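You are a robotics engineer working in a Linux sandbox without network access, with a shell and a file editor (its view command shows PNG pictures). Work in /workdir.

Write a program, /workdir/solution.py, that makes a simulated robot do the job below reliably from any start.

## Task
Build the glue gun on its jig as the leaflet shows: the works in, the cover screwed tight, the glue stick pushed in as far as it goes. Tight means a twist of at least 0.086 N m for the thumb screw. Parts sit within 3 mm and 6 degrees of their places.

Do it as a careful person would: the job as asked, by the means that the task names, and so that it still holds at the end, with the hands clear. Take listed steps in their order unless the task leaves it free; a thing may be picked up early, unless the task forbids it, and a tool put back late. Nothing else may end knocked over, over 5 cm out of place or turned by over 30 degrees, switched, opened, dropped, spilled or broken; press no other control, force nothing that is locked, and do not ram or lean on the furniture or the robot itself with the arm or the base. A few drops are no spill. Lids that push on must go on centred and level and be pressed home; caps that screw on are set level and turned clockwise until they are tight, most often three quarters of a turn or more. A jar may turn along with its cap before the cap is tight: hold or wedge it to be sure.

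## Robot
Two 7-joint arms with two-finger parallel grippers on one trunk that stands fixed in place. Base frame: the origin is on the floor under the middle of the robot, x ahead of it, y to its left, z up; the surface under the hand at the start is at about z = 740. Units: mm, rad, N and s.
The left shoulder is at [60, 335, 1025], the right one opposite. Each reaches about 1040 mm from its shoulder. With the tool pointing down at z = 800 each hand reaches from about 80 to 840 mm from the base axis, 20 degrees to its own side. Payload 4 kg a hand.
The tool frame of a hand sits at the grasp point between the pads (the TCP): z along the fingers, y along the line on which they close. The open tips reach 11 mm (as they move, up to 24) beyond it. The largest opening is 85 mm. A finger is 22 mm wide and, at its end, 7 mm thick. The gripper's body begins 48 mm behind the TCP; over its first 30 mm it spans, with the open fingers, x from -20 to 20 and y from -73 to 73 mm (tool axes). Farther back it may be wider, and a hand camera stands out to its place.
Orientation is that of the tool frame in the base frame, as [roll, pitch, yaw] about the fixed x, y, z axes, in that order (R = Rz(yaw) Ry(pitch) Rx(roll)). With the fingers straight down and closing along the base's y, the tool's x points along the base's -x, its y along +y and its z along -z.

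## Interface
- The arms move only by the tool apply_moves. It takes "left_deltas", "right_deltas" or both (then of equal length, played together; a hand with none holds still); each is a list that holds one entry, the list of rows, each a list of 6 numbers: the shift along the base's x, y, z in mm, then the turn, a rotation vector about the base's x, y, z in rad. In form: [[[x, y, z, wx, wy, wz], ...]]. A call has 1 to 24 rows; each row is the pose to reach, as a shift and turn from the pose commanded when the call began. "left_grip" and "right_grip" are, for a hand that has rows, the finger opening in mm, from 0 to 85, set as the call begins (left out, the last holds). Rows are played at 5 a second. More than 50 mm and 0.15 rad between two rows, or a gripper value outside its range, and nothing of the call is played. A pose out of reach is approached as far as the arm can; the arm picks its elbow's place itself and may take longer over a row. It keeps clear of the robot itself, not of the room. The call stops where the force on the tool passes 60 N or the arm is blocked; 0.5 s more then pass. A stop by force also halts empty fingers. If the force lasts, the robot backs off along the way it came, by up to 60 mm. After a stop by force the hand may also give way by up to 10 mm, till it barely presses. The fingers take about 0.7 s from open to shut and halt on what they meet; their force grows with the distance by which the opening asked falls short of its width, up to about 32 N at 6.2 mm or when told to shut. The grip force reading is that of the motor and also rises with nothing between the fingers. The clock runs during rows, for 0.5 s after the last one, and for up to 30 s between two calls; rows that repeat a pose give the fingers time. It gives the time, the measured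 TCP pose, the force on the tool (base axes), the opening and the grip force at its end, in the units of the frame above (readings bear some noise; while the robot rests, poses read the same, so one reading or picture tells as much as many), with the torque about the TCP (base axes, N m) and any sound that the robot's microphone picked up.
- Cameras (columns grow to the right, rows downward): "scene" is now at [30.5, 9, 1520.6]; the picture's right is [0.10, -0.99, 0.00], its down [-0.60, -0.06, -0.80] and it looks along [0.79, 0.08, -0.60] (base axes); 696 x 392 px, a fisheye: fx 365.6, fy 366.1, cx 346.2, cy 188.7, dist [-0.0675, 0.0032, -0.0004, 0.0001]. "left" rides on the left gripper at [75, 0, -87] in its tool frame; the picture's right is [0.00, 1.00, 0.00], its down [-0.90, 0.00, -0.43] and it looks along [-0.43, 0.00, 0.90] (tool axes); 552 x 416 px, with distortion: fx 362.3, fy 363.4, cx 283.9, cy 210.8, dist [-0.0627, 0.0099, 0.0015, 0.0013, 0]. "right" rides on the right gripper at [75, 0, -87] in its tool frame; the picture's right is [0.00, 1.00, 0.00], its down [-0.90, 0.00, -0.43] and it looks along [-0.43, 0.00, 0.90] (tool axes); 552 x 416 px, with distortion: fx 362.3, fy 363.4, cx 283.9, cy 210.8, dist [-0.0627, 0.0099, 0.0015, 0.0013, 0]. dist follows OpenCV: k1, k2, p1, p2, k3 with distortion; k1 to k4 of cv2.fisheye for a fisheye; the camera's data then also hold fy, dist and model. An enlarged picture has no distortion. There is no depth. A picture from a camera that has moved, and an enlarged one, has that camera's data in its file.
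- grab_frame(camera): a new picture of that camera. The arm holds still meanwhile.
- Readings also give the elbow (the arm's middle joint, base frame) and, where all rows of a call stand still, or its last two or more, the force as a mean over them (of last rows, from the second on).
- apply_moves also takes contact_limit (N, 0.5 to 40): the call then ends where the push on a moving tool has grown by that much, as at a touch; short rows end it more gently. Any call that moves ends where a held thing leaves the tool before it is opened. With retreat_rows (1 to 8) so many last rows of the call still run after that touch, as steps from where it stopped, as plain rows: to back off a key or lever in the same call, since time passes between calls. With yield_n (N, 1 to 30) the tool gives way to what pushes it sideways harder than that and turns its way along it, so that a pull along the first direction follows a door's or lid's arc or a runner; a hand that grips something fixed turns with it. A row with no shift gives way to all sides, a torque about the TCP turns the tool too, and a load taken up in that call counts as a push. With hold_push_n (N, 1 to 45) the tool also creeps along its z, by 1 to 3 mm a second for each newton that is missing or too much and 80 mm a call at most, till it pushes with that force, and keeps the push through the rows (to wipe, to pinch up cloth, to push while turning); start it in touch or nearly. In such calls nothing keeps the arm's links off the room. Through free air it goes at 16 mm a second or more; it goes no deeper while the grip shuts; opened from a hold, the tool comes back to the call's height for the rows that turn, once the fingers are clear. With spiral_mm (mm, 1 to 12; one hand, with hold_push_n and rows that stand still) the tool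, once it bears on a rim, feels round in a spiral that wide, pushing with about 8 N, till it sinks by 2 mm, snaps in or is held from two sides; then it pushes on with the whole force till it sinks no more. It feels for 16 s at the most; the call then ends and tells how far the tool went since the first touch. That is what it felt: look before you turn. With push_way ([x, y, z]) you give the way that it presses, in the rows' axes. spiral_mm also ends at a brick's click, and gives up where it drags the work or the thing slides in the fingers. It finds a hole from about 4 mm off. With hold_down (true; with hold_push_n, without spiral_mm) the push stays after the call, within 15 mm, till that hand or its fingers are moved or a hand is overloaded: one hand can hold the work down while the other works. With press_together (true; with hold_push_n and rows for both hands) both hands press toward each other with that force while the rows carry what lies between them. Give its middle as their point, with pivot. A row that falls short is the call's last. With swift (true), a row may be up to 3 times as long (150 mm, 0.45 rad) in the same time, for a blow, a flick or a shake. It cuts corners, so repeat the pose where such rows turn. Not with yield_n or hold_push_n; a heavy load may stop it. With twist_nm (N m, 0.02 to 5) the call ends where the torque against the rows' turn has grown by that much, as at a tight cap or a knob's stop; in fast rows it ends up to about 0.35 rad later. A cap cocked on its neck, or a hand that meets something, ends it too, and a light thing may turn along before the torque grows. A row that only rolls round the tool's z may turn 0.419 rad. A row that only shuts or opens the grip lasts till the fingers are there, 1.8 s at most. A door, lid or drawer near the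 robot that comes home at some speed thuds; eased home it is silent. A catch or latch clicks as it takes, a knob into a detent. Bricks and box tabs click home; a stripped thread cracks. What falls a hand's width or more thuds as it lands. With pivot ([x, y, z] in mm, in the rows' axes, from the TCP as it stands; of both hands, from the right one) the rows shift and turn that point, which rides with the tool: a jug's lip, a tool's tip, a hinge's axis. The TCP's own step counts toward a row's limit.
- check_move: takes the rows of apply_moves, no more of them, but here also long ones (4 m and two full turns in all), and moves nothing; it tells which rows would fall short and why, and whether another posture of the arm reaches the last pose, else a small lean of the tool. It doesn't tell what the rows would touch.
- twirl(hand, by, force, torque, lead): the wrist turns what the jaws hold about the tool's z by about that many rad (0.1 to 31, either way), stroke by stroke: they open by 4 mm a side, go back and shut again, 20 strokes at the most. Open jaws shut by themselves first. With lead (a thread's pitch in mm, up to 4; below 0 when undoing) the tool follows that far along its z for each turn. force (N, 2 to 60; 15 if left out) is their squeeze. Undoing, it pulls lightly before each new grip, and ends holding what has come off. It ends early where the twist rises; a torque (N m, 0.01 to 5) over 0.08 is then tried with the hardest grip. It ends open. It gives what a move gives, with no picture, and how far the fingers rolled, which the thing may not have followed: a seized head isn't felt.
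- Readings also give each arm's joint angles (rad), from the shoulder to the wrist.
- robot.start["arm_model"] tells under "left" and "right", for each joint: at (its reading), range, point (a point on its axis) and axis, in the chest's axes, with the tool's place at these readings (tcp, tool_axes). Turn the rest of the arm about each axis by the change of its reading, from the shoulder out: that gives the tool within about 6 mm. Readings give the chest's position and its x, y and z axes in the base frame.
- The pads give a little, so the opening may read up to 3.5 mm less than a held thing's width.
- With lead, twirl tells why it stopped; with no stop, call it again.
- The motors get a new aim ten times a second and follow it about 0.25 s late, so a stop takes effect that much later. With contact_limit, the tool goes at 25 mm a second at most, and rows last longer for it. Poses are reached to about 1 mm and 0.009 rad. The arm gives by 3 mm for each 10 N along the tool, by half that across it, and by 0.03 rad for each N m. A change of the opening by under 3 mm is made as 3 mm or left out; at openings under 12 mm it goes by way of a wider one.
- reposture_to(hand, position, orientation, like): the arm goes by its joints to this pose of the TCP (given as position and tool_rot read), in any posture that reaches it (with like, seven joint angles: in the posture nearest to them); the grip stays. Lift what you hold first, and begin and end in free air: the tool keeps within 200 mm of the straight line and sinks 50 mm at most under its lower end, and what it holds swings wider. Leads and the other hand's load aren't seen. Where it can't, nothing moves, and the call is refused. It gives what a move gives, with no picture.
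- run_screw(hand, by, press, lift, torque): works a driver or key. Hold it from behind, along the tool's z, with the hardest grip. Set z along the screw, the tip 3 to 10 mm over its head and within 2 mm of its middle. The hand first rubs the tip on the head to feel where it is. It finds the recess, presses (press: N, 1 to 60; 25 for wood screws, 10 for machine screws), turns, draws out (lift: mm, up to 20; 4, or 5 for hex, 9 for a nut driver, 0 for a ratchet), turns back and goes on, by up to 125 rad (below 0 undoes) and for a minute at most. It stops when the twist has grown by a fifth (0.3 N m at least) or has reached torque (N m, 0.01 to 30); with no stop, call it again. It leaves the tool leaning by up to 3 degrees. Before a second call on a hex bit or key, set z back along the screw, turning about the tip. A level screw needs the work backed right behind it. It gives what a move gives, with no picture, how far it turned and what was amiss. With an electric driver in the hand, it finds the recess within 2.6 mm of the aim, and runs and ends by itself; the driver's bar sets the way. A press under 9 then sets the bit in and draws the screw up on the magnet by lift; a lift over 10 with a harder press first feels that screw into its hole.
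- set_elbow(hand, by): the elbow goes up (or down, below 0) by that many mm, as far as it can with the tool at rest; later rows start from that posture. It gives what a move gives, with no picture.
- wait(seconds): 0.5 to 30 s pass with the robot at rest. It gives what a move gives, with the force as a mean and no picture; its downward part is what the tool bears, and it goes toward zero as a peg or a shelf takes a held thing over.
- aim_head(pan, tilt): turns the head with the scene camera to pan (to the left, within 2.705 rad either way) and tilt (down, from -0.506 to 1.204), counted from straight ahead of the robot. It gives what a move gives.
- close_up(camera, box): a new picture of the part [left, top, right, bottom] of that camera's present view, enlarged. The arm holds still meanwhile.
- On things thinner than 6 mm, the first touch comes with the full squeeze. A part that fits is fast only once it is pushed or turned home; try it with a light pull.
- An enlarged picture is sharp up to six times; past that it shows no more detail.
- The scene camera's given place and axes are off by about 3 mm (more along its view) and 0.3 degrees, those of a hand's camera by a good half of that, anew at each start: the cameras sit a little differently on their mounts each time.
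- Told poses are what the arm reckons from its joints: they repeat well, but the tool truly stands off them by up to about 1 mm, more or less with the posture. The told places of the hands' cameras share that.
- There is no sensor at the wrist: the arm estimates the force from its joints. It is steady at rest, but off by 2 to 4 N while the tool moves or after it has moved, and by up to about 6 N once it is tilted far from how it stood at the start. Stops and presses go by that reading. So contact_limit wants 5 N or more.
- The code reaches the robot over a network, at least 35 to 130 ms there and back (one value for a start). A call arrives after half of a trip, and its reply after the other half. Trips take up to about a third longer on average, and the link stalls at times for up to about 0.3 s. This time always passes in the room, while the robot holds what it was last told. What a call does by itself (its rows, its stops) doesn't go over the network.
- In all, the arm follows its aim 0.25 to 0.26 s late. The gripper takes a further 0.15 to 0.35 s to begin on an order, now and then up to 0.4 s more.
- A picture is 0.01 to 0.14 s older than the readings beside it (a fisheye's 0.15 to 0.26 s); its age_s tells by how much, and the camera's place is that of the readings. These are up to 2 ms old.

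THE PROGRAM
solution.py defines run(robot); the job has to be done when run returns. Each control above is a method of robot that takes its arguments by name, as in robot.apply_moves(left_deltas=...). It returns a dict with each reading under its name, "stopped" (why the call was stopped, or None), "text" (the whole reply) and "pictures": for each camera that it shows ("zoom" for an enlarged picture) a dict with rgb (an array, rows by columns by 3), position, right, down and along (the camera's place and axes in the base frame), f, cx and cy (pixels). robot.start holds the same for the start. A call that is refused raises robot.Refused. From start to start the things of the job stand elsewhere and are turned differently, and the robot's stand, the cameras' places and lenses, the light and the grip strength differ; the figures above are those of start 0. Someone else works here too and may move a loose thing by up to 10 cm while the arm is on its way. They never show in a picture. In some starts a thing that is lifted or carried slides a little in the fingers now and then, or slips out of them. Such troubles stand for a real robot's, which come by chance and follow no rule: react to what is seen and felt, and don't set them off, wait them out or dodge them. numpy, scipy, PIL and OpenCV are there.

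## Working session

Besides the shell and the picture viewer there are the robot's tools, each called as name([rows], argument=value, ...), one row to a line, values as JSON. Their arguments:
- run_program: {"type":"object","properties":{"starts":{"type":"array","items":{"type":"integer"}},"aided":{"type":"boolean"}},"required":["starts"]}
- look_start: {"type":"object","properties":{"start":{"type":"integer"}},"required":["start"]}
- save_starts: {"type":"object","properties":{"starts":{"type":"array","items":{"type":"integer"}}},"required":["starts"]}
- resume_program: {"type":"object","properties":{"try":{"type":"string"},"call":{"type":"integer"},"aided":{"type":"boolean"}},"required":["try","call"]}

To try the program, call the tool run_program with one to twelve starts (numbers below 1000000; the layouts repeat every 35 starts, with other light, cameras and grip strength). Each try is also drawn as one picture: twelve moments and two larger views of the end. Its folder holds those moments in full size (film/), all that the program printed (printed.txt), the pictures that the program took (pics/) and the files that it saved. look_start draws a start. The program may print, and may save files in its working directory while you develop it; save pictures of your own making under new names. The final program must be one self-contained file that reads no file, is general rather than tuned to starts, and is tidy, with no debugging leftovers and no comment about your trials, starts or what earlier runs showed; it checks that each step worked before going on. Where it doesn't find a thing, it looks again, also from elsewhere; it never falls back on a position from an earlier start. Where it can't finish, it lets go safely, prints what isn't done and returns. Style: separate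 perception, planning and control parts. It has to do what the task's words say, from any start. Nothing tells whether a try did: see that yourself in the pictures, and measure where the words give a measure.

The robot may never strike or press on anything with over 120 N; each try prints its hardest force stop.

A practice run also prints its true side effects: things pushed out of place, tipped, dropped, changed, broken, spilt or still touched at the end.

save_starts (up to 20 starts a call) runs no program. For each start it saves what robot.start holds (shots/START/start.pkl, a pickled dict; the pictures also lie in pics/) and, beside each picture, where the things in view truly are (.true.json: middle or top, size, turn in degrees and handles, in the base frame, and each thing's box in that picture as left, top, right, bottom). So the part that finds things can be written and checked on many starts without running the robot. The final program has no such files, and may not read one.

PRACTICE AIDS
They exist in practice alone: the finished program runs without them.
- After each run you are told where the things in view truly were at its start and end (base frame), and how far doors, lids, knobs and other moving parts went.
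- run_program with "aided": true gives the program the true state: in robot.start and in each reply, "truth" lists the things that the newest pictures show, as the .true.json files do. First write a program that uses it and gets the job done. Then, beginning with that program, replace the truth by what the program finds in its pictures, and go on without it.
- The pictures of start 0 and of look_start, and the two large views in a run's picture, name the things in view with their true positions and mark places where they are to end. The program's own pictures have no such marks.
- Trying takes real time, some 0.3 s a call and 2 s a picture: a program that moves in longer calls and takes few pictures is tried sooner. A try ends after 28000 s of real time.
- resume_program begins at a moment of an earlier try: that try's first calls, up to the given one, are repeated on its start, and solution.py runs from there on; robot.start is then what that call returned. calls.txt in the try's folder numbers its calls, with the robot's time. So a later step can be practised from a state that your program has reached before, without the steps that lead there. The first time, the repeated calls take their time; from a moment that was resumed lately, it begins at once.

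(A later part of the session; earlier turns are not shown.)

```bash
cd /workdir && awk '$1>=596' runs/045_start46/trace.txt | head -32
```

```text
596 left 690.5 40.3 814.3 -3.129 0.691 1.585 451.1 409.9 1159.1 2.901 -1.258 2.215 1.072 0.225 0.913 -1.819
597 left 691.0 40.3 788.3 -3.133 0.696 1.585 456.1 411.9 1141.9 2.899 -1.3 2.22 1.079 0.237 0.874 -1.798
598 left 690.7 40.2 786.3 -3.131 0.696 1.585 456.2 412.0 1141.0 2.899 -1.304 2.22 1.077 0.237 0.874 -1.796
599 left 690.5 40.3 823.4 -3.131 0.695 1.587 449.0 412.0 1164.2 2.896 -1.246 2.206 1.075 0.225 0.918 -1.827
600 left 680.5 33.7 837.4 2.888 -0.084 0.803 471.1 352.1 1113.1 3.06 -1.375 1.588 1.194 1.548 1.417 -1.916
602 left 680.9 33.9 840.3 2.89 -0.084 0.801 471.0 351.1 1114.1 3.061 -1.372 1.587 1.189 1.543 1.421 -1.911
603 left 681.4 34.8 848.9 2.889 -0.086 0.787 467.9 352.0 1126.1 3.058 -1.344 1.611 1.185 1.504 1.405 -1.887
605 left 600.5 338.7 829.3 -2.915 0.141 1.063 422.8 520.0 1123.0 2.628 -1.351 1.682 1.122 1.162 1.78 -1.658
607 left 582.5 361.8 847.7 -3.026 -0.032 -1.23 363.9 610.0 1102.1 2.372 -1.4 1.4 1.681 1.482 1.656 0.3
608 left 575.5 370.6 829.2 -2.926 0.141 -2.077 343.0 635.9 1082.2 2.292 -1.45 1.395 1.878 1.632 1.585 1.059
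610 left 589.8 370.0 855.5 2.735 0.117 -0.009 349.1 632.0 1074.0 2.309 -1.468 1.408 1.288 1.101 1.658 -0.541
611 left 596.9 370.3 802.5 -3.14 0.704 1.12 375.1 608.9 1038.8 2.389 -1.552 1.613 0.937 0.848 1.726 -1.353
613 left 596.7 370.2 767.4 -3.142 0.695 1.114 376.1 608.0 1020.2 2.391 -1.597 1.639 0.941 0.881 1.686 -1.321
614 left 596.7 370.2 767.4 -3.142 0.695 1.114 376.1 608.0 1020.2 2.391 -1.597 1.637 0.942 0.881 1.686 -1.321
615 left 597.0 370.7 793.3 -3.142 0.695 1.114 376.1 607.9 1036.0 2.391 -1.559 1.625 0.941 0.857 1.712 -1.339
616 left 504.7 122.6 862.9 2.431 -0.435 -1.15 439.1 501.0 961.9 2.697 -1.735 1.157 1.312 1.025 1.747 0.304
617 left 465.1 15.1 797.2 -3.142 -0.873 -2.356 453.1 425.0 907.0 2.882 -1.868 1.194 1.311 1.108 1.628 1.269
619 left 465.2 16.2 793.5 -3.133 -0.865 -2.363 452.0 426.1 906.1 2.876 -1.873 1.197 1.319 1.117 1.621 1.272
620 left 465.9 16.2 767.8 -3.131 -0.867 -2.363 449.0 432.1 901.0 2.862 -1.883 1.271 1.307 1.105 1.573 1.326
621 left 465.7 16.1 766.9 -3.136 -0.866 -2.358 449.1 430.9 901.2 2.862 -1.883 1.272 1.306 1.107 1.574 1.325
622 left 465.6 16.1 804.0 -3.136 -0.864 -2.36 456.0 432.1 925.0 2.866 -1.826 1.248 1.319 1.061 1.59 1.278
623 left 447.1 5.7 843.1 -3.032 -0.086 3.044 461.9 351.2 1149.2 3.06 -1.286 1.58 1.602 1.185 1.459 1.726
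624 left 447.9 6.5 843.3 -3.032 -0.078 3.044 460.8 352.1 1150.1 3.058 -1.285 1.58 1.609 1.192 1.454 1.721
626 left 450.5 7.2 842.6 -3.051 -0.079 -3.107 457.1 349.8 1162.9 3.061 -1.251 1.623 1.609 1.171 1.419 1.6
627 left 452.2 7.2 842.5 -3.049 -0.079 -3.037 455.9 351.0 1166.0 3.056 -1.244 1.632 1.613 1.169 1.405 1.536
629 left 454.0 7.5 843.4 -3.068 -0.091 -2.843 459.9 351.1 1156.1 3.058 -1.269 1.597 1.609 1.199 1.442 1.328
631 left 380.1 430.6 1039.3 3.14 0.0 -2.002 160.0 645.1 1284.9 1.852 -0.918 1.119 1.817 0.815 1.763 1.244
632 left 559.3 59.4 918.3 -3.142 0.002 -2.539 443.9 349.9 1194.9 3.06 -1.169 1.609 1.262 1.178 1.656 1.351
633 left 559.5 58.4 916.9 3.14 0.002 -2.539 445.0 349.1 1193.9 3.061 -1.171 1.613 1.26 1.18 1.656 1.351
635 left 560.2 58.3 916.8 3.14 0.002 -2.531 445.2 348.1 1193.9 3.063 -1.171 1.614 1.257 1.178 1.656 1.346
636 left 561.8 58.3 917.1 -3.137 -0.002 -2.512 441.0 349.0 1202.1 3.058 -1.15 1.649 1.257 1.147 1.623 1.344
638 left 539.8 48.5 901.5 -3.133 0.005 -2.574 442.9 349.1 1198.9 3.06 -1.159 1.648 1.351 1.161 1.583 1.318
```

```bash
cd /workdir && wc -l src/* && head -8 runs/045_start46/trace.txt && for r in runs/045_start*; do echo $r; sed -n 1,2p $r/trace.txt; done
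```

```text
    19 src/00_head.py
   267 src/10_geometry.py
   282 src/20_models.py
   141 src/30_vision.py
   199 src/35_match.py
   413 src/40_survey.py
   422 src/50_planning.py
   161 src/60_control.py
   651 src/70_job.py
  2555 total
1 left 379.8 429.9 1039.6 -3.138 -0.002 -2.009 95.0 561.9 1374.1 1.674 -0.606 1.365 1.822 0.592 1.477 1.595
2 right 379.9 -429.9 1040.3 -3.138 0.002 2.007 90.9 -351.0 1444.1 -0.461 0.091 -0.173 1.785 0.019 1.269 2.29
4 left 379.9 429.8 1039.7 -3.14 -0.001 -2.011 95.0 561.9 1374.1 1.676 -0.606 1.365 1.822 0.592 1.477 1.595
6 left 379.9 429.7 1039.7 -3.14 -0.001 -2.011 95.0 561.9 1374.1 1.676 -0.606 1.365 1.822 0.592 1.477 1.595
9 right 380.2 -429.7 1040.1 -3.138 0.002 2.007 90.9 -351.0 1444.1 -0.461 0.091 -0.173 1.785 0.021 1.269 2.29
11 right 380.2 -429.7 1040.2 -3.138 0.002 2.007 90.9 -351.0 1444.1 -0.461 0.091 -0.173 1.785 0.021 1.269 2.29
26 left 564.8 58.0 899.2 3.14 0.004 -2.548 451.0 349.0 1179.9 3.063 -1.208 1.609 1.265 1.216 1.646 1.356
27 left 566.4 57.7 899.2 -3.136 0.0 -2.54 453.8 350.9 1170.9 3.06 -1.23 1.571 1.265 1.248 1.667 1.34
runs/045_start35
1 left 379.3 430.5 1040.5 -3.142 0.002 -2.005 89.0 355.1 1443.9 -0.564 0.094 -0.281 1.785 0.03 1.265 2.279
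2 right 379.4 -430.4 1040.1 3.138 0.0 2.007 88.8 -354.0 1443.9 -0.538 0.091 -0.248 1.787 0.021 1.264 2.292
runs/045_start36
1 left 379.6 430.1 1039.3 -3.136 -0.002 -2.009 89.1 353.1 1444.0 -0.529 0.091 -0.239 1.791 0.017 1.26 2.295
2 right 453.5 -399.7 1023.7 -3.141 -0.005 -0.313 163.0 -327.1 1433.1 0.089 0.241 0.339 1.665 -0.084 1.244 -0.045
runs/045_start38
1 left 380.2 430.1 1040.5 -3.138 0.0 -2.007 86.1 365.9 1443.0 -0.794 0.112 -0.538 1.778 0.058 1.265 2.25
2 right 379.5 -430.3 1039.7 3.138 0.001 2.009 75.9 -483.0 1417.2 -1.396 0.387 -1.463 1.77 0.396 1.342 1.857
runs/045_start39
1 left 380.1 430.3 1040.0 -3.142 -0.005 -2.004 87.1 367.9 1443.0 -0.813 0.119 -0.564 1.775 0.063 1.271 2.239
2 right 379.8 -430.6 1039.6 -3.14 -0.007 2.004 90.9 -357.2 1443.9 -0.576 0.101 -0.293 1.78 0.026 1.271 2.281
runs/045_start40
1 left 379.5 430.2 1040.1 -3.14 -0.002 -2.009 86.0 365.1 1443.0 -0.789 0.112 -0.531 1.778 0.056 1.267 2.253
2 right 379.3 -430.3 1039.9 -3.14 -0.002 2.007 91.1 -353.1 1444.0 -0.49 0.093 -0.201 1.785 0.019 1.269 2.29
runs/045_start41
1 left 380.0 429.7 1039.6 3.141 -0.001 -2.009 92.0 348.1 1444.0 -0.368 0.087 -0.066 1.791 0.003 1.265 2.309
2 right 379.5 -430.8 1039.7 -3.141 0.002 2.005 87.9 -358.1 1444.0 -0.642 0.099 -0.368 1.784 0.038 1.264 2.269
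runs/045_start42
1 left 379.9 430.3 1039.4 -3.136 0.0 -2.008 74.9 442.9 1430.0 -1.351 0.29 -1.304 1.77 0.286 1.3 1.988
2 right 379.6 -430.2 1040.1 -3.142 -0.003 2.004 88.3 -358.1 1443.9 -0.637 0.099 -0.361 1.782 0.033 1.269 2.272
runs/045_start43
1 left 379.9 429.6 1039.8 -3.141 0.005 -2.005 80.0 506.0 1407.0 -1.391 0.449 -1.538 1.768 0.463 1.377 1.77
2 right 379.5 -430.5 1040.0 3.138 -0.003 2.004 88.0 -358.0 1444.0 -0.641 0.099 -0.36 1.784 0.03 1.264 2.276
runs/045_start46
1 left 379.8 429.9 1039.6 -3.138 -0.002 -2.009 95.0 561.9 1374.1 1.674 -0.606 1.365 1.822 0.592 1.477 1.595
2 right 379.9 -429.9 1040.3 -3.138 0.002 2.007 90.9 -351.0 1444.1 -0.461 0.091 -0.173 1.785 0.019 1.269 2.29
runs/045_start48
1 left 380.0 429.6 1040.2 -3.142 0.004 -2.007 76.9 421.1 1435.0 -1.288 0.236 -1.187 1.768 0.229 1.288 2.053
2 right 379.6 -430.5 1039.6 -3.14 0.002 2.005 88.1 -363.0 1443.2 -0.738 0.108 -0.48 1.78 0.054 1.265 2.25
runs/045_start50
1 left 379.2 430.1 1039.7 -3.138 -0.002 -2.007 86.1 363.8 1443.0 -0.777 0.11 -0.517 1.782 0.052 1.264 2.255
2 right 380.1 -429.8 1039.9 3.14 0.0 2.009 78.9 -403.1 1439.0 -1.199 0.19 -1.044 1.77 0.171 1.276 2.121
runs/045_start56
1 left 448.1 386.2 1025.7 -3.14 0.002 0.309 156.1 327.0 1434.1 0.086 0.225 0.291 1.674 -0.066 1.253 -0.089
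2 left 379.7 429.9 1040.1 -3.138 0.003 -2.009 90.9 343.2 1444.1 -0.222 0.077 0.093 1.799 -0.009 1.26 2.325
```

```bash
cd /workdir && cat src/60_control.py
```

```text
# ======================================================================================
# Control: the cameras and the arms
# ======================================================================================

TOUCHED = "row's line"


class Camera:
    def __init__(self, robot, name):
        self.robot, self.name = robot, name
        self.lens = robot.start["pictures"][name]
        self.size = np.array(self.lens["rgb"].shape[1::-1])
        self.correction, self.gain = np.eye(4), np.ones(3)

    def pixel_of(self, point, T):
        """Where a point lies in the plain picture when the camera stands at T, and its scale."""
        lens, local = self.lens, apply(inverse(T), point)
        ray = local[:2] / max(local[2], 1.0)
        radius = np.linalg.norm(ray) + 1e-9
        if lens["model"] == "fisheye":
            angle = np.arctan(radius)
            ray *= angle / radius * np.polyval([*lens["dist"][::-1], 1], angle ** 2)
        else:
            ray *= np.polyval([*lens["dist"][1::-1], 1], min(radius, 1) ** 2)
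        place = ray * (lens["f"], lens["fy"]) + (lens["cx"], lens["cy"])
        return place, lens["f"] / np.linalg.norm(local)

    def close_up(self, centre, radius, T, aspect):
        place, scale = self.pixel_of(centre, T)
        half = np.minimum(max(34, radius * scale) * np.array([aspect, 1]), self.size / 2 - 1)
        place = np.clip(place, half, self.size - 1 - half)
        frame = [int(value) for value in np.r_[place - half, place + half].round()]
        return self.robot.close_up(camera=self.name, box=frame)["pictures"]["zoom"]


class Head(Camera):
    def __init__(self, robot):
        super().__init__(robot, "scene")
        robot.aim_head(pan=0.0, tilt=0.85)
        self.pose = camera_pose(robot.grab_frame(camera="scene")["pictures"]["scene"])
        spot = np.array([400, 0, TABLE])
        self.gain = white_balance(self.look(spot, 400), spot, (50, 300))

    def look(self, centre, radius):
        return View(self.close_up(centre, radius, self.pose, 1.0), self.correction, self.gain)


class Arm(Camera):
    """An arm with its gripper and camera. aim is the pose that the robot was last told."""

    def __init__(self, robot, side):
        super().__init__(robot, side)
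        self.side = side
        self.read(robot.start)
        self.aim, self.samples = self.pose, 6
        self.mount = inverse(self.pose) @ camera_pose(self.lens)
        self.home = hand_pose((380, 430 * SIGNS[side], 1040), 65 * SIGNS[side])
        self.load = np.zeros((0, 3))
        self.height_errors = [0.5]

    def read(self, reply):
        turned = Rotation.from_euler("xyz", reply[self.side + "_tool_rot"]).as_matrix()
        self.pose = pose(turned, reply[self.side + "_position"])
        self.width = reply[self.side + "_width"]
        self.force = np.array(reply[self.side + "_wrist_force"])
        self.roll = -SIGNS[self.side] * np.degrees(reply[self.side + "_joint angles"][6])
        return reply["stopped"]

    def play(self, rows, grip=None, **options):
        options[self.side + "_deltas"] = [np.asarray(rows, float).tolist()]
        if grip is not None:
            options[self.side + "_grip"] = float(min(grip, 85))
        return self.read(self.robot.apply_moves(**options))

    def follow(self, poses, grip=None, free=False, **options):
        """Pass through the poses; returns why the robot stopped short, if it did."""
        for first in range(0, len(poses), 22):
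            part, before = poses[first:first + 22], self.aim
            stopped = self.play([difference(T, before) for T in part], grip, **options)
            self.aim = part[-1]
            (distance, angle), push = gap(self.pose, self.aim), np.linalg.norm(self.force)
            if stopped and TOUCHED in stopped:
                passed = [T for A, B in zip([before, *part], part) for T in line(A, B, 0.1)]
                self.aim = min(passed, key=lambda T: np.hypot(*gap(T, self.pose)))
                self.samples = min(self.samples, 4)
            elif stopped or max(distance, 2 * angle) > (4 if free else 10 + 1.5 * push):
                self.aim, self.samples = self.pose, 1
            elif free and part[-1] is poses[-1]:
                self.samples = min(self.samples + 1, 12)
                self.aim = nudged(self.aim, difference(self.pose, self.aim) / self.samples)
            if stopped:
                return stopped
        return None

    def move(self, goal, step=20.0, **options):
        """Go straight to the goal."""
        return self.follow(line(self.aim, goal, step) + [goal], **options)

    def feel(self, poses, force):
        """Pass through the poses until something pushes back; returns whether it did.

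        A stop that leaves no push behind was a jolt in the arm's own joints.
        """
        while True:
            before = self.pose[:3, 3]
            stopped = self.follow(poses, contact_limit=force)
            if not stopped or TOUCHED not in stopped:
                return bool(stopped)
            way = self.pose[:3, 3] - before
            if np.linalg.norm(way) < 2 or self.force @ unit(way) < -3.5:
                return True
            poses = poses[np.argmin([gap(T, self.aim)[0] for T in poses]):]

    def touch(self, goal, force, step=3.0):
        """Go straight towards the goal until something pushes back; returns whether it did."""
        return self.feel(line(self.aim, goal, step), force)

    def withdraw(self):
        """Draw the fingers back along the pads, then up."""
        back = backed(self.aim, 12)
        self.follow(line(self.aim, back, 4) + line(back, moved(back, 25 * Z), 9))

    def travel(self, goal, ground, grip=None):
        """Go to the goal over everything on the table; returns whether the hand got there."""
        for _ in range(2):
            outline = np.vstack([*hand_skin(0, 85), self.load])
            route = plan_route(self.side, self.roll, self.aim, goal, outline, ground)
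            if self.follow(route, grip, free=True):
                return False
            distance, angle = gap(self.pose, goal)
            if distance < 4 and angle < 2:
                return True
        return False

    def bear_down(self, force):
        """Keep pushing down with a force until the hand is moved again."""
        self.play(np.zeros((8, 6)), hold_push_n=force, push_way=[0, 0, -1], hold_down=True)
        self.aim, self.samples = self.pose, 1

    def jaws(self, width):
        self.play([np.zeros(6)], width)
        return self.width

    def look(self, centre, radius):
        picture = self.close_up(centre, radius, self.pose @ self.mount, self.size[0] / self.size[1])
        view = View(picture, self.pose @ self.correction @ inverse(self.pose), self.gain)
        view.blockers = [(finger_shape(round(self.width)), self.pose, 0.5)]
        return view

    def calibrate(self):
        """Learn the camera's colour cast and its true place; returns how well that went."""
        spot = np.r_[self.pose[:2, 3], TABLE]
        self.gain = self.gain * white_balance(self.look(spot, 80), spot, (50, 50))
        self.correction, views, widths = np.eye(4), [], []
        for width in (44, 22):
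            widths.append(self.jaws(width))
            view = self.look(apply(self.pose, 12 * Z), width / 2 + 8)
            view.pose, view.blockers = inverse(self.pose) @ view.pose, []
            views.append(view)
        self.correction, share = mount_error(widths, views)
        return share
```

```bash
cd /workdir && cat src/70_job.py | head -330
```

```text
# ======================================================================================
# The job: looking
# ======================================================================================


class Stuck(Exception):
    """A step that cannot be done."""


class Bench:
    """The robot at its table: brings arms out and home, and looks for things."""

    def __init__(self, robot):
        self.robot, self.world = robot, World()
        self.arms = {side: Arm(robot, side) for side in SIGNS}
        self.arm, self.head = self.arms["left"], None

    def ground(self, *left_out):
        return Ground(self.world, *left_out)

    def park(self, *arms):
        for arm in arms:
            if gap(arm.pose, arm.home)[0] > 10:
                arm.travel(arm.home, self.ground())

    def other(self):
        """The arm that is not at work."""
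        return next(arm for arm in self.arms.values() if arm is not self.arm)

    def use(self, side):
        """The arm of a side, with the other one out of its way."""
        self.arm = self.arms[side]
        self.park(self.other())
        return self.arm

    def prepare(self):
        """Calibrate the cameras and find everything."""
        self.park(*self.arms.values())
        for arm in self.arms.values():
            for aside in (0, 120, 240):
                if aside:
                    arm.travel(moved(arm.home, -aside * SIGNS[arm.side] * Y), self.ground())
                if arm.calibrate() > 0.55:
                    break
            self.park(arm)
        self.head, housing = Head(self.robot), self.world["housing"]
        self.find_large_things()
        rough = housing.centre
        T = refine(housing.kind, housing.pose, self.views_of(rough, 230, 115), 13, 1.5, 0.3)
        housing.pose, housing.placed = level_at(T, JIG_TOP), True
        self.head.correction = shift(*housing.centre - rough)
        for thing in self.world.known(housing):
            thing.pose = self.head.correction @ thing.pose
        self.world["jig"].pose = housing.pose
        for side, arm in self.arms.items():
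            sign = SIGNS[side]
            arm.home[1, 3] = sign * min(sign * arm.home[1, 3], sign * self.world.middle[1] + 420)
        self.park(*self.arms.values())
        self.find_small_things()

    def find_large_things(self):
        world = self.world
        things = [world[name] for name in LARGE if name != "jig"]
        for thing in things:
            thing.pose = thing.pose if thing.placed else None
        world.clutter = []
        for middle, radius in (((620, 0), 560), ((680, 150), 420), ((680, -150), 420)):
            wide = self.head.look(np.r_[middle, JIG_TOP], radius)
            find_fixtures(world, wide, self.head.look)
            world.clutter = world.clutter or find_clutter(world, wide)
            if all(thing.pose is not None for thing in things):
                return
        missing = [thing.name for thing in things if thing.pose is None]
        if missing != ["cover"]:
            raise Stuck("found no " + ", no ".join(missing))

    def find_small_things(self):
        world = self.world
        loose = [t for t in world.things.values() if not t.placed and t.name not in LARGE]
        rows = ([self.head.look(world.middle + (x, y, 0), 160) for y in range(-450, 451, 150)]
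                for x in (-40, -290, 150))
        find_parts(world, loose, rows)

    def survey(self, _):
        """Find all loose things anew with the head camera."""
        self.park(*self.arms.values())
        self.find_large_things()
        self.find_small_things()

    def scan(self, part):
        """Search the table for a part with the hand cameras."""
        spots = itertools.product((360, 180, 0, -180, -360), (50, -110, -250))
        find_parts(self.world, [part], (self.views_of(self.world.middle + (x, y, 0), 290, 150, 1)
                                        for y, x in spots))

    def views_of(self, point, distance, radius, count=2, axis=0 * Z):
        """Pictures of a point that one hand takes from different sides."""
        ground = self.ground()
        costs = {side: plan_view(side, arm.aim, point, distance, [], ground)[1]
                 - 2 * (arm is self.arm) for side, arm in self.arms.items()}
        arm, views, eyes = self.use(min(costs, key=costs.get)), [], []
        for _ in range(count + 2):
            goal, cost = plan_view(arm.side, arm.aim, point, distance, eyes, ground, axis)
            if len(views) < count and np.isfinite(cost):
                eyes.append(apply(goal, CAMERA))
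                arm.travel(goal, ground, 85)
                view = arm.look(point, radius)
                view.pose = moved(view.pose, Z * np.median(arm.height_errors))
                views += [view] * bool(view.off_centre(point) < 0.3)
        return views

    def inspect(self, part):
        """Measure a part and what lies around it from near by; returns whether it is there."""
        world, spot, rise = self.world, part.centre, None
        if part.name == "stick" and world.uppermost.overlaps(part.shape, part.pose):
            spot = apply(world["housing"].pose, (105, 0, BORE))
        distance, radius = (230, 115) if part.shape.reach > 60 else (180, 55)
        axis = part.pose[:3, 0] * (part.name == "stick")
        views = self.views_of(spot, distance, radius, axis=axis)
        if not views:
            return False
        anchor = world["jig"] if part.name == "cover" else world.uppermost
        if anchor in world.near(spot, 40):
            rise = remeasure_anchor(world, anchor, spot, views)
        T = measure_part(world, part, views)
        if T is None:
            return False
        part.pose, part.sure = T, True
        for thing in world.known(part):
            guessed = not (thing.sure or thing.placed or thing.name in FIXTURES)
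            if guessed and thing.overlaps(part.shape, T):
                thing.pose = None
        flat = lying_flat(world, part) if rise is None else None
        if flat is not None:
            part.pose, rise = flat, apply(flat, part.shape.centre)[2] - part.centre[2]
        if rise is not None:
            self.arm.height_errors.append(np.median(self.arm.height_errors) + rise)
        remeasure_around(world, part, views)
        return True

    def gauge_gun(self):
        """Measure anew where the gun lies."""
        gun = self.world.uppermost
        remeasure_anchor(self.world, gun, gun.centre, self.views_of(gun.centre, 250, 130))

    def locate(self, part):
        """Measure a part where it was last seen, or else search for it."""
        if part.pose is not None and self.inspect(part):
            return
        for search in (self.survey, self.scan) * 2:
            part.pose = None
            search(part)
            for guess in part.guesses[:3]:
                part.pose, part.sure = guess, False
                if self.inspect(part):
                    return
        part.pose = None
        raise Stuck(f"the {part.name} is nowhere to be seen")


# ======================================================================================
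# The job: handling
# ======================================================================================

HOVER = 30.0


class Handler:
    """Picks parts up, puts them in or down, and works on them."""

    def __init__(self, bench):
        self.bench, self.world = bench, bench.world
        self.part = self.in_hand = self.width = None

    @property
    def arm(self):
        return self.bench.arm

    def straddle(self, part, transfer):
        """Bring the open fingers round a part; returns its pose in the hand if that worked."""
        arm, shape = self.bench.use(transfer.side), part.shape
        T, others = transfer.start, self.world.blockers(part, part.centre)
        above = moved(backed(T @ transfer.grasp, 12), 23 * Z)
        if not arm.travel(above, self.bench.ground(), transfer.opening):
            return None
        view = arm.look(apply(T @ transfer.grasp, 15 * Z), min(25 + shape.reach, 90))
        T = fit(shape, T, [view], (1, 1, 0.3, 0.01, 0.01, 1 / shape.reach), NEAR_REACHES, others)
        part.quality = evidence(shape, T, [view], others), gap(T, transfer.start)  # DBG
        if evidence(shape, T, [view], others)[0] < 0.3:
            return None
        hand = T @ transfer.grasp
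        arm.feel(line(arm.aim, backed(hand, 12), 5) + line(backed(hand, 12), hand, 3), 9)
        x, _, z = apply(inverse(hand), arm.pose[:3, 3])
        if np.hypot(x, z) < 2.5:
            return shift(-x, 0, -z) @ inverse(transfer.grasp)
        self.arm.withdraw()
        return None

    def pick(self, part, transfer):
        """Grip a part and lift it; returns whether it came along."""
        in_hand = self.straddle(part, transfer)
        if in_hand is not None:
            width = self.arm.jaws(0)
            rough = transfer.end is None
            if abs(width - transfer.width) < 1.5 or rough and width > 3:
                self.part, self.width = part, round(width, 0) if rough else transfer.width
                self.note_grip(in_hand)
                self.arm.move(moved(self.arm.aim, 25 * Z), 8)
                if self.holds():
                    return True
            self.release(transfer.opening)
        part.sure = False
        return False

    def note_grip(self, in_hand):
        self.in_hand, self.arm.load = in_hand, apply(in_hand, self.part.shape.corners)

    def holds(self):
        """Whether the part is still between the fingers; if so, its pose is brought up to date."""
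        there = abs(self.arm.width - self.width) < 3
        if there:
            self.part.pose = self.arm.pose @ self.in_hand
        return there

    def release(self, opening):
        self.arm.jaws(opening)
        self.part, self.arm.load = None, np.zeros((0, 3))
        self.arm.withdraw()

    def hand_for(self, T):
        """The hand pose that brings the held part to T."""
        return T @ inverse(self.in_hand)

    def carry(self, T):
        """Take the held part to T; returns whether it got there."""
        return self.arm.travel(self.hand_for(T), self.bench.ground(self.part)) and self.holds()

    def sight(self, anchor, goal, doubt):
        """Hover over a goal, and measure the held part and its anchor in the same picture.

        The cover hovers to one side, as it would hide the housing.
        Returns the goal as corrected, or None if the part cannot be brought there.
        """
        arm, part = self.arm, self.part
        aside = 70 * SIGNS[arm.side] * Y * bool(anchor and part.name == "cover")
        if not self.carry(moved(goal, HOVER * Z + aside)):
            return None
        point = apply(arm.pose, 15 * Z) - 0.4 * HOVER * Z
        view = arm.look(point, min(30 + part.shape.reach, 90))
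        part.pose = measure_held(part, arm.pose, view, doubt)
        self.note_grip(inverse(arm.pose) @ part.pose)
        if anchor:
            tie = inverse(anchor.pose) @ goal
            remeasure_anchor(self.world, anchor, point, [view])
            goal = anchor.pose @ tie
        hand = self.hand_for(goal)[None]
        ground = self.bench.ground(part)
        cost = (ground.cramp(moved(hand, 2 * Z), self.width, self.width + 1)
                + ground.strain(arm.side, moved(hand, 20 * Z) @ shift(z=8)))
        return goal if np.isfinite(cost).all() else None

    def lower(self, T, beyond):
        """Lower the held part until it touches or is beyond T; returns how far above T it is."""
        arm, hand = self.arm, self.hand_for(T)
        arm.touch(pose(arm.aim[:3, :3], np.r_[arm.aim[:2, 3], hand[2, 3] - beyond]), 9)
        return arm.pose[2, 3] - hand[2, 3]

    def wiggle(self, pivot):
        """Feel around with the part barely pressed down, so that it can drop in."""
        arm, degrees = self.arm, min(3, 120 / self.part.shape.reach)
        base = moved(arm.aim, Z * (arm.pose[2, 3] - arm.aim[2, 3] - 0.5))
        offsets = [turn_about(pivot, Z, degrees * k) for k in (0, 0.5, -0.5, 1, -1)]
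        offsets += [shift(*point) for point in circle(0 * Z, Z, 2.6, 8)] + [np.eye(4)]
        arm.follow([offset @ base for offset in offsets for _ in range(2)])

    def insert(self, goal, slack):
        """Lower the held part into its opening, trying spot after spot; returns if it went in."""
        arm, hand, name = self.arm, self.hand_for(goal), self.part.kind.name
        entry, level = ENTRIES[name], HOVER - 4
        search = Search(apply(hand, CAMERA) - goal[:3, 3], entry)
        for _ in range(9):
            arm.move(moved(hand, search.next_aim() + level * Z), 10)
            tried, height = (arm.pose - hand)[:3, 3] * (1, 1, 0), self.lower(goal, 2)
            if entry.inside - 1 < height < entry.caught and name != "screw" and self.holds():
                self.wiggle(goal[:3, 3])
                height = self.lower(goal, 2)
            if height <= entry.inside + slack or not self.holds():
                break
            search.missed(tried, height < entry.caught)
            level = max(entry.free, height + 2.5)
            arm.move(moved(arm.aim, Z * (hand[2, 3] + level - arm.aim[2, 3])), 5)
        return height <= entry.inside + slack

    def put(self, transfer):
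        """Put the held part where the transfer ends; returns whether it found its way there."""
        arm, goal = self.arm, transfer.end
        for attempt in range(3):
            goal = self.sight(transfer.anchor, goal, attempt > 0)
            if goal is None:
                break
            if not transfer.anchor:
                arm.move(moved(self.hand_for(goal), (HOVER - 4) * Z))
                self.lower(goal, 0.5)
            there = not transfer.anchor or self.insert(goal, 0.5 * attempt)
            if not self.holds():
                break
            if there:
                self.release(opening_for(self.width, True))
                return True
        self.lay_down()
        return False

    @contextmanager
    def jig_held(self):
        """Hold the jig down with the free hand, so that a push on the gun does not slide it."""
        bench, helper, gun = self.bench, self.bench.other(), self.world["housing"].pose
        ground = bench.ground(self.part)
        _, hand = plan_press(apply(gun, JIG_HOLD), ground, [helper.side], gun[:3, 0])
        arrived = helper.travel(moved(hand, 10 * Z), ground, 0)
        if arrived and helper.touch(moved(hand, -8 * Z), 8, 2):
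            helper.bear_down(25)
        try:
            yield
        finally:
            helper.withdraw()
            bench.park(helper)

    def feed(self, transfer):
```

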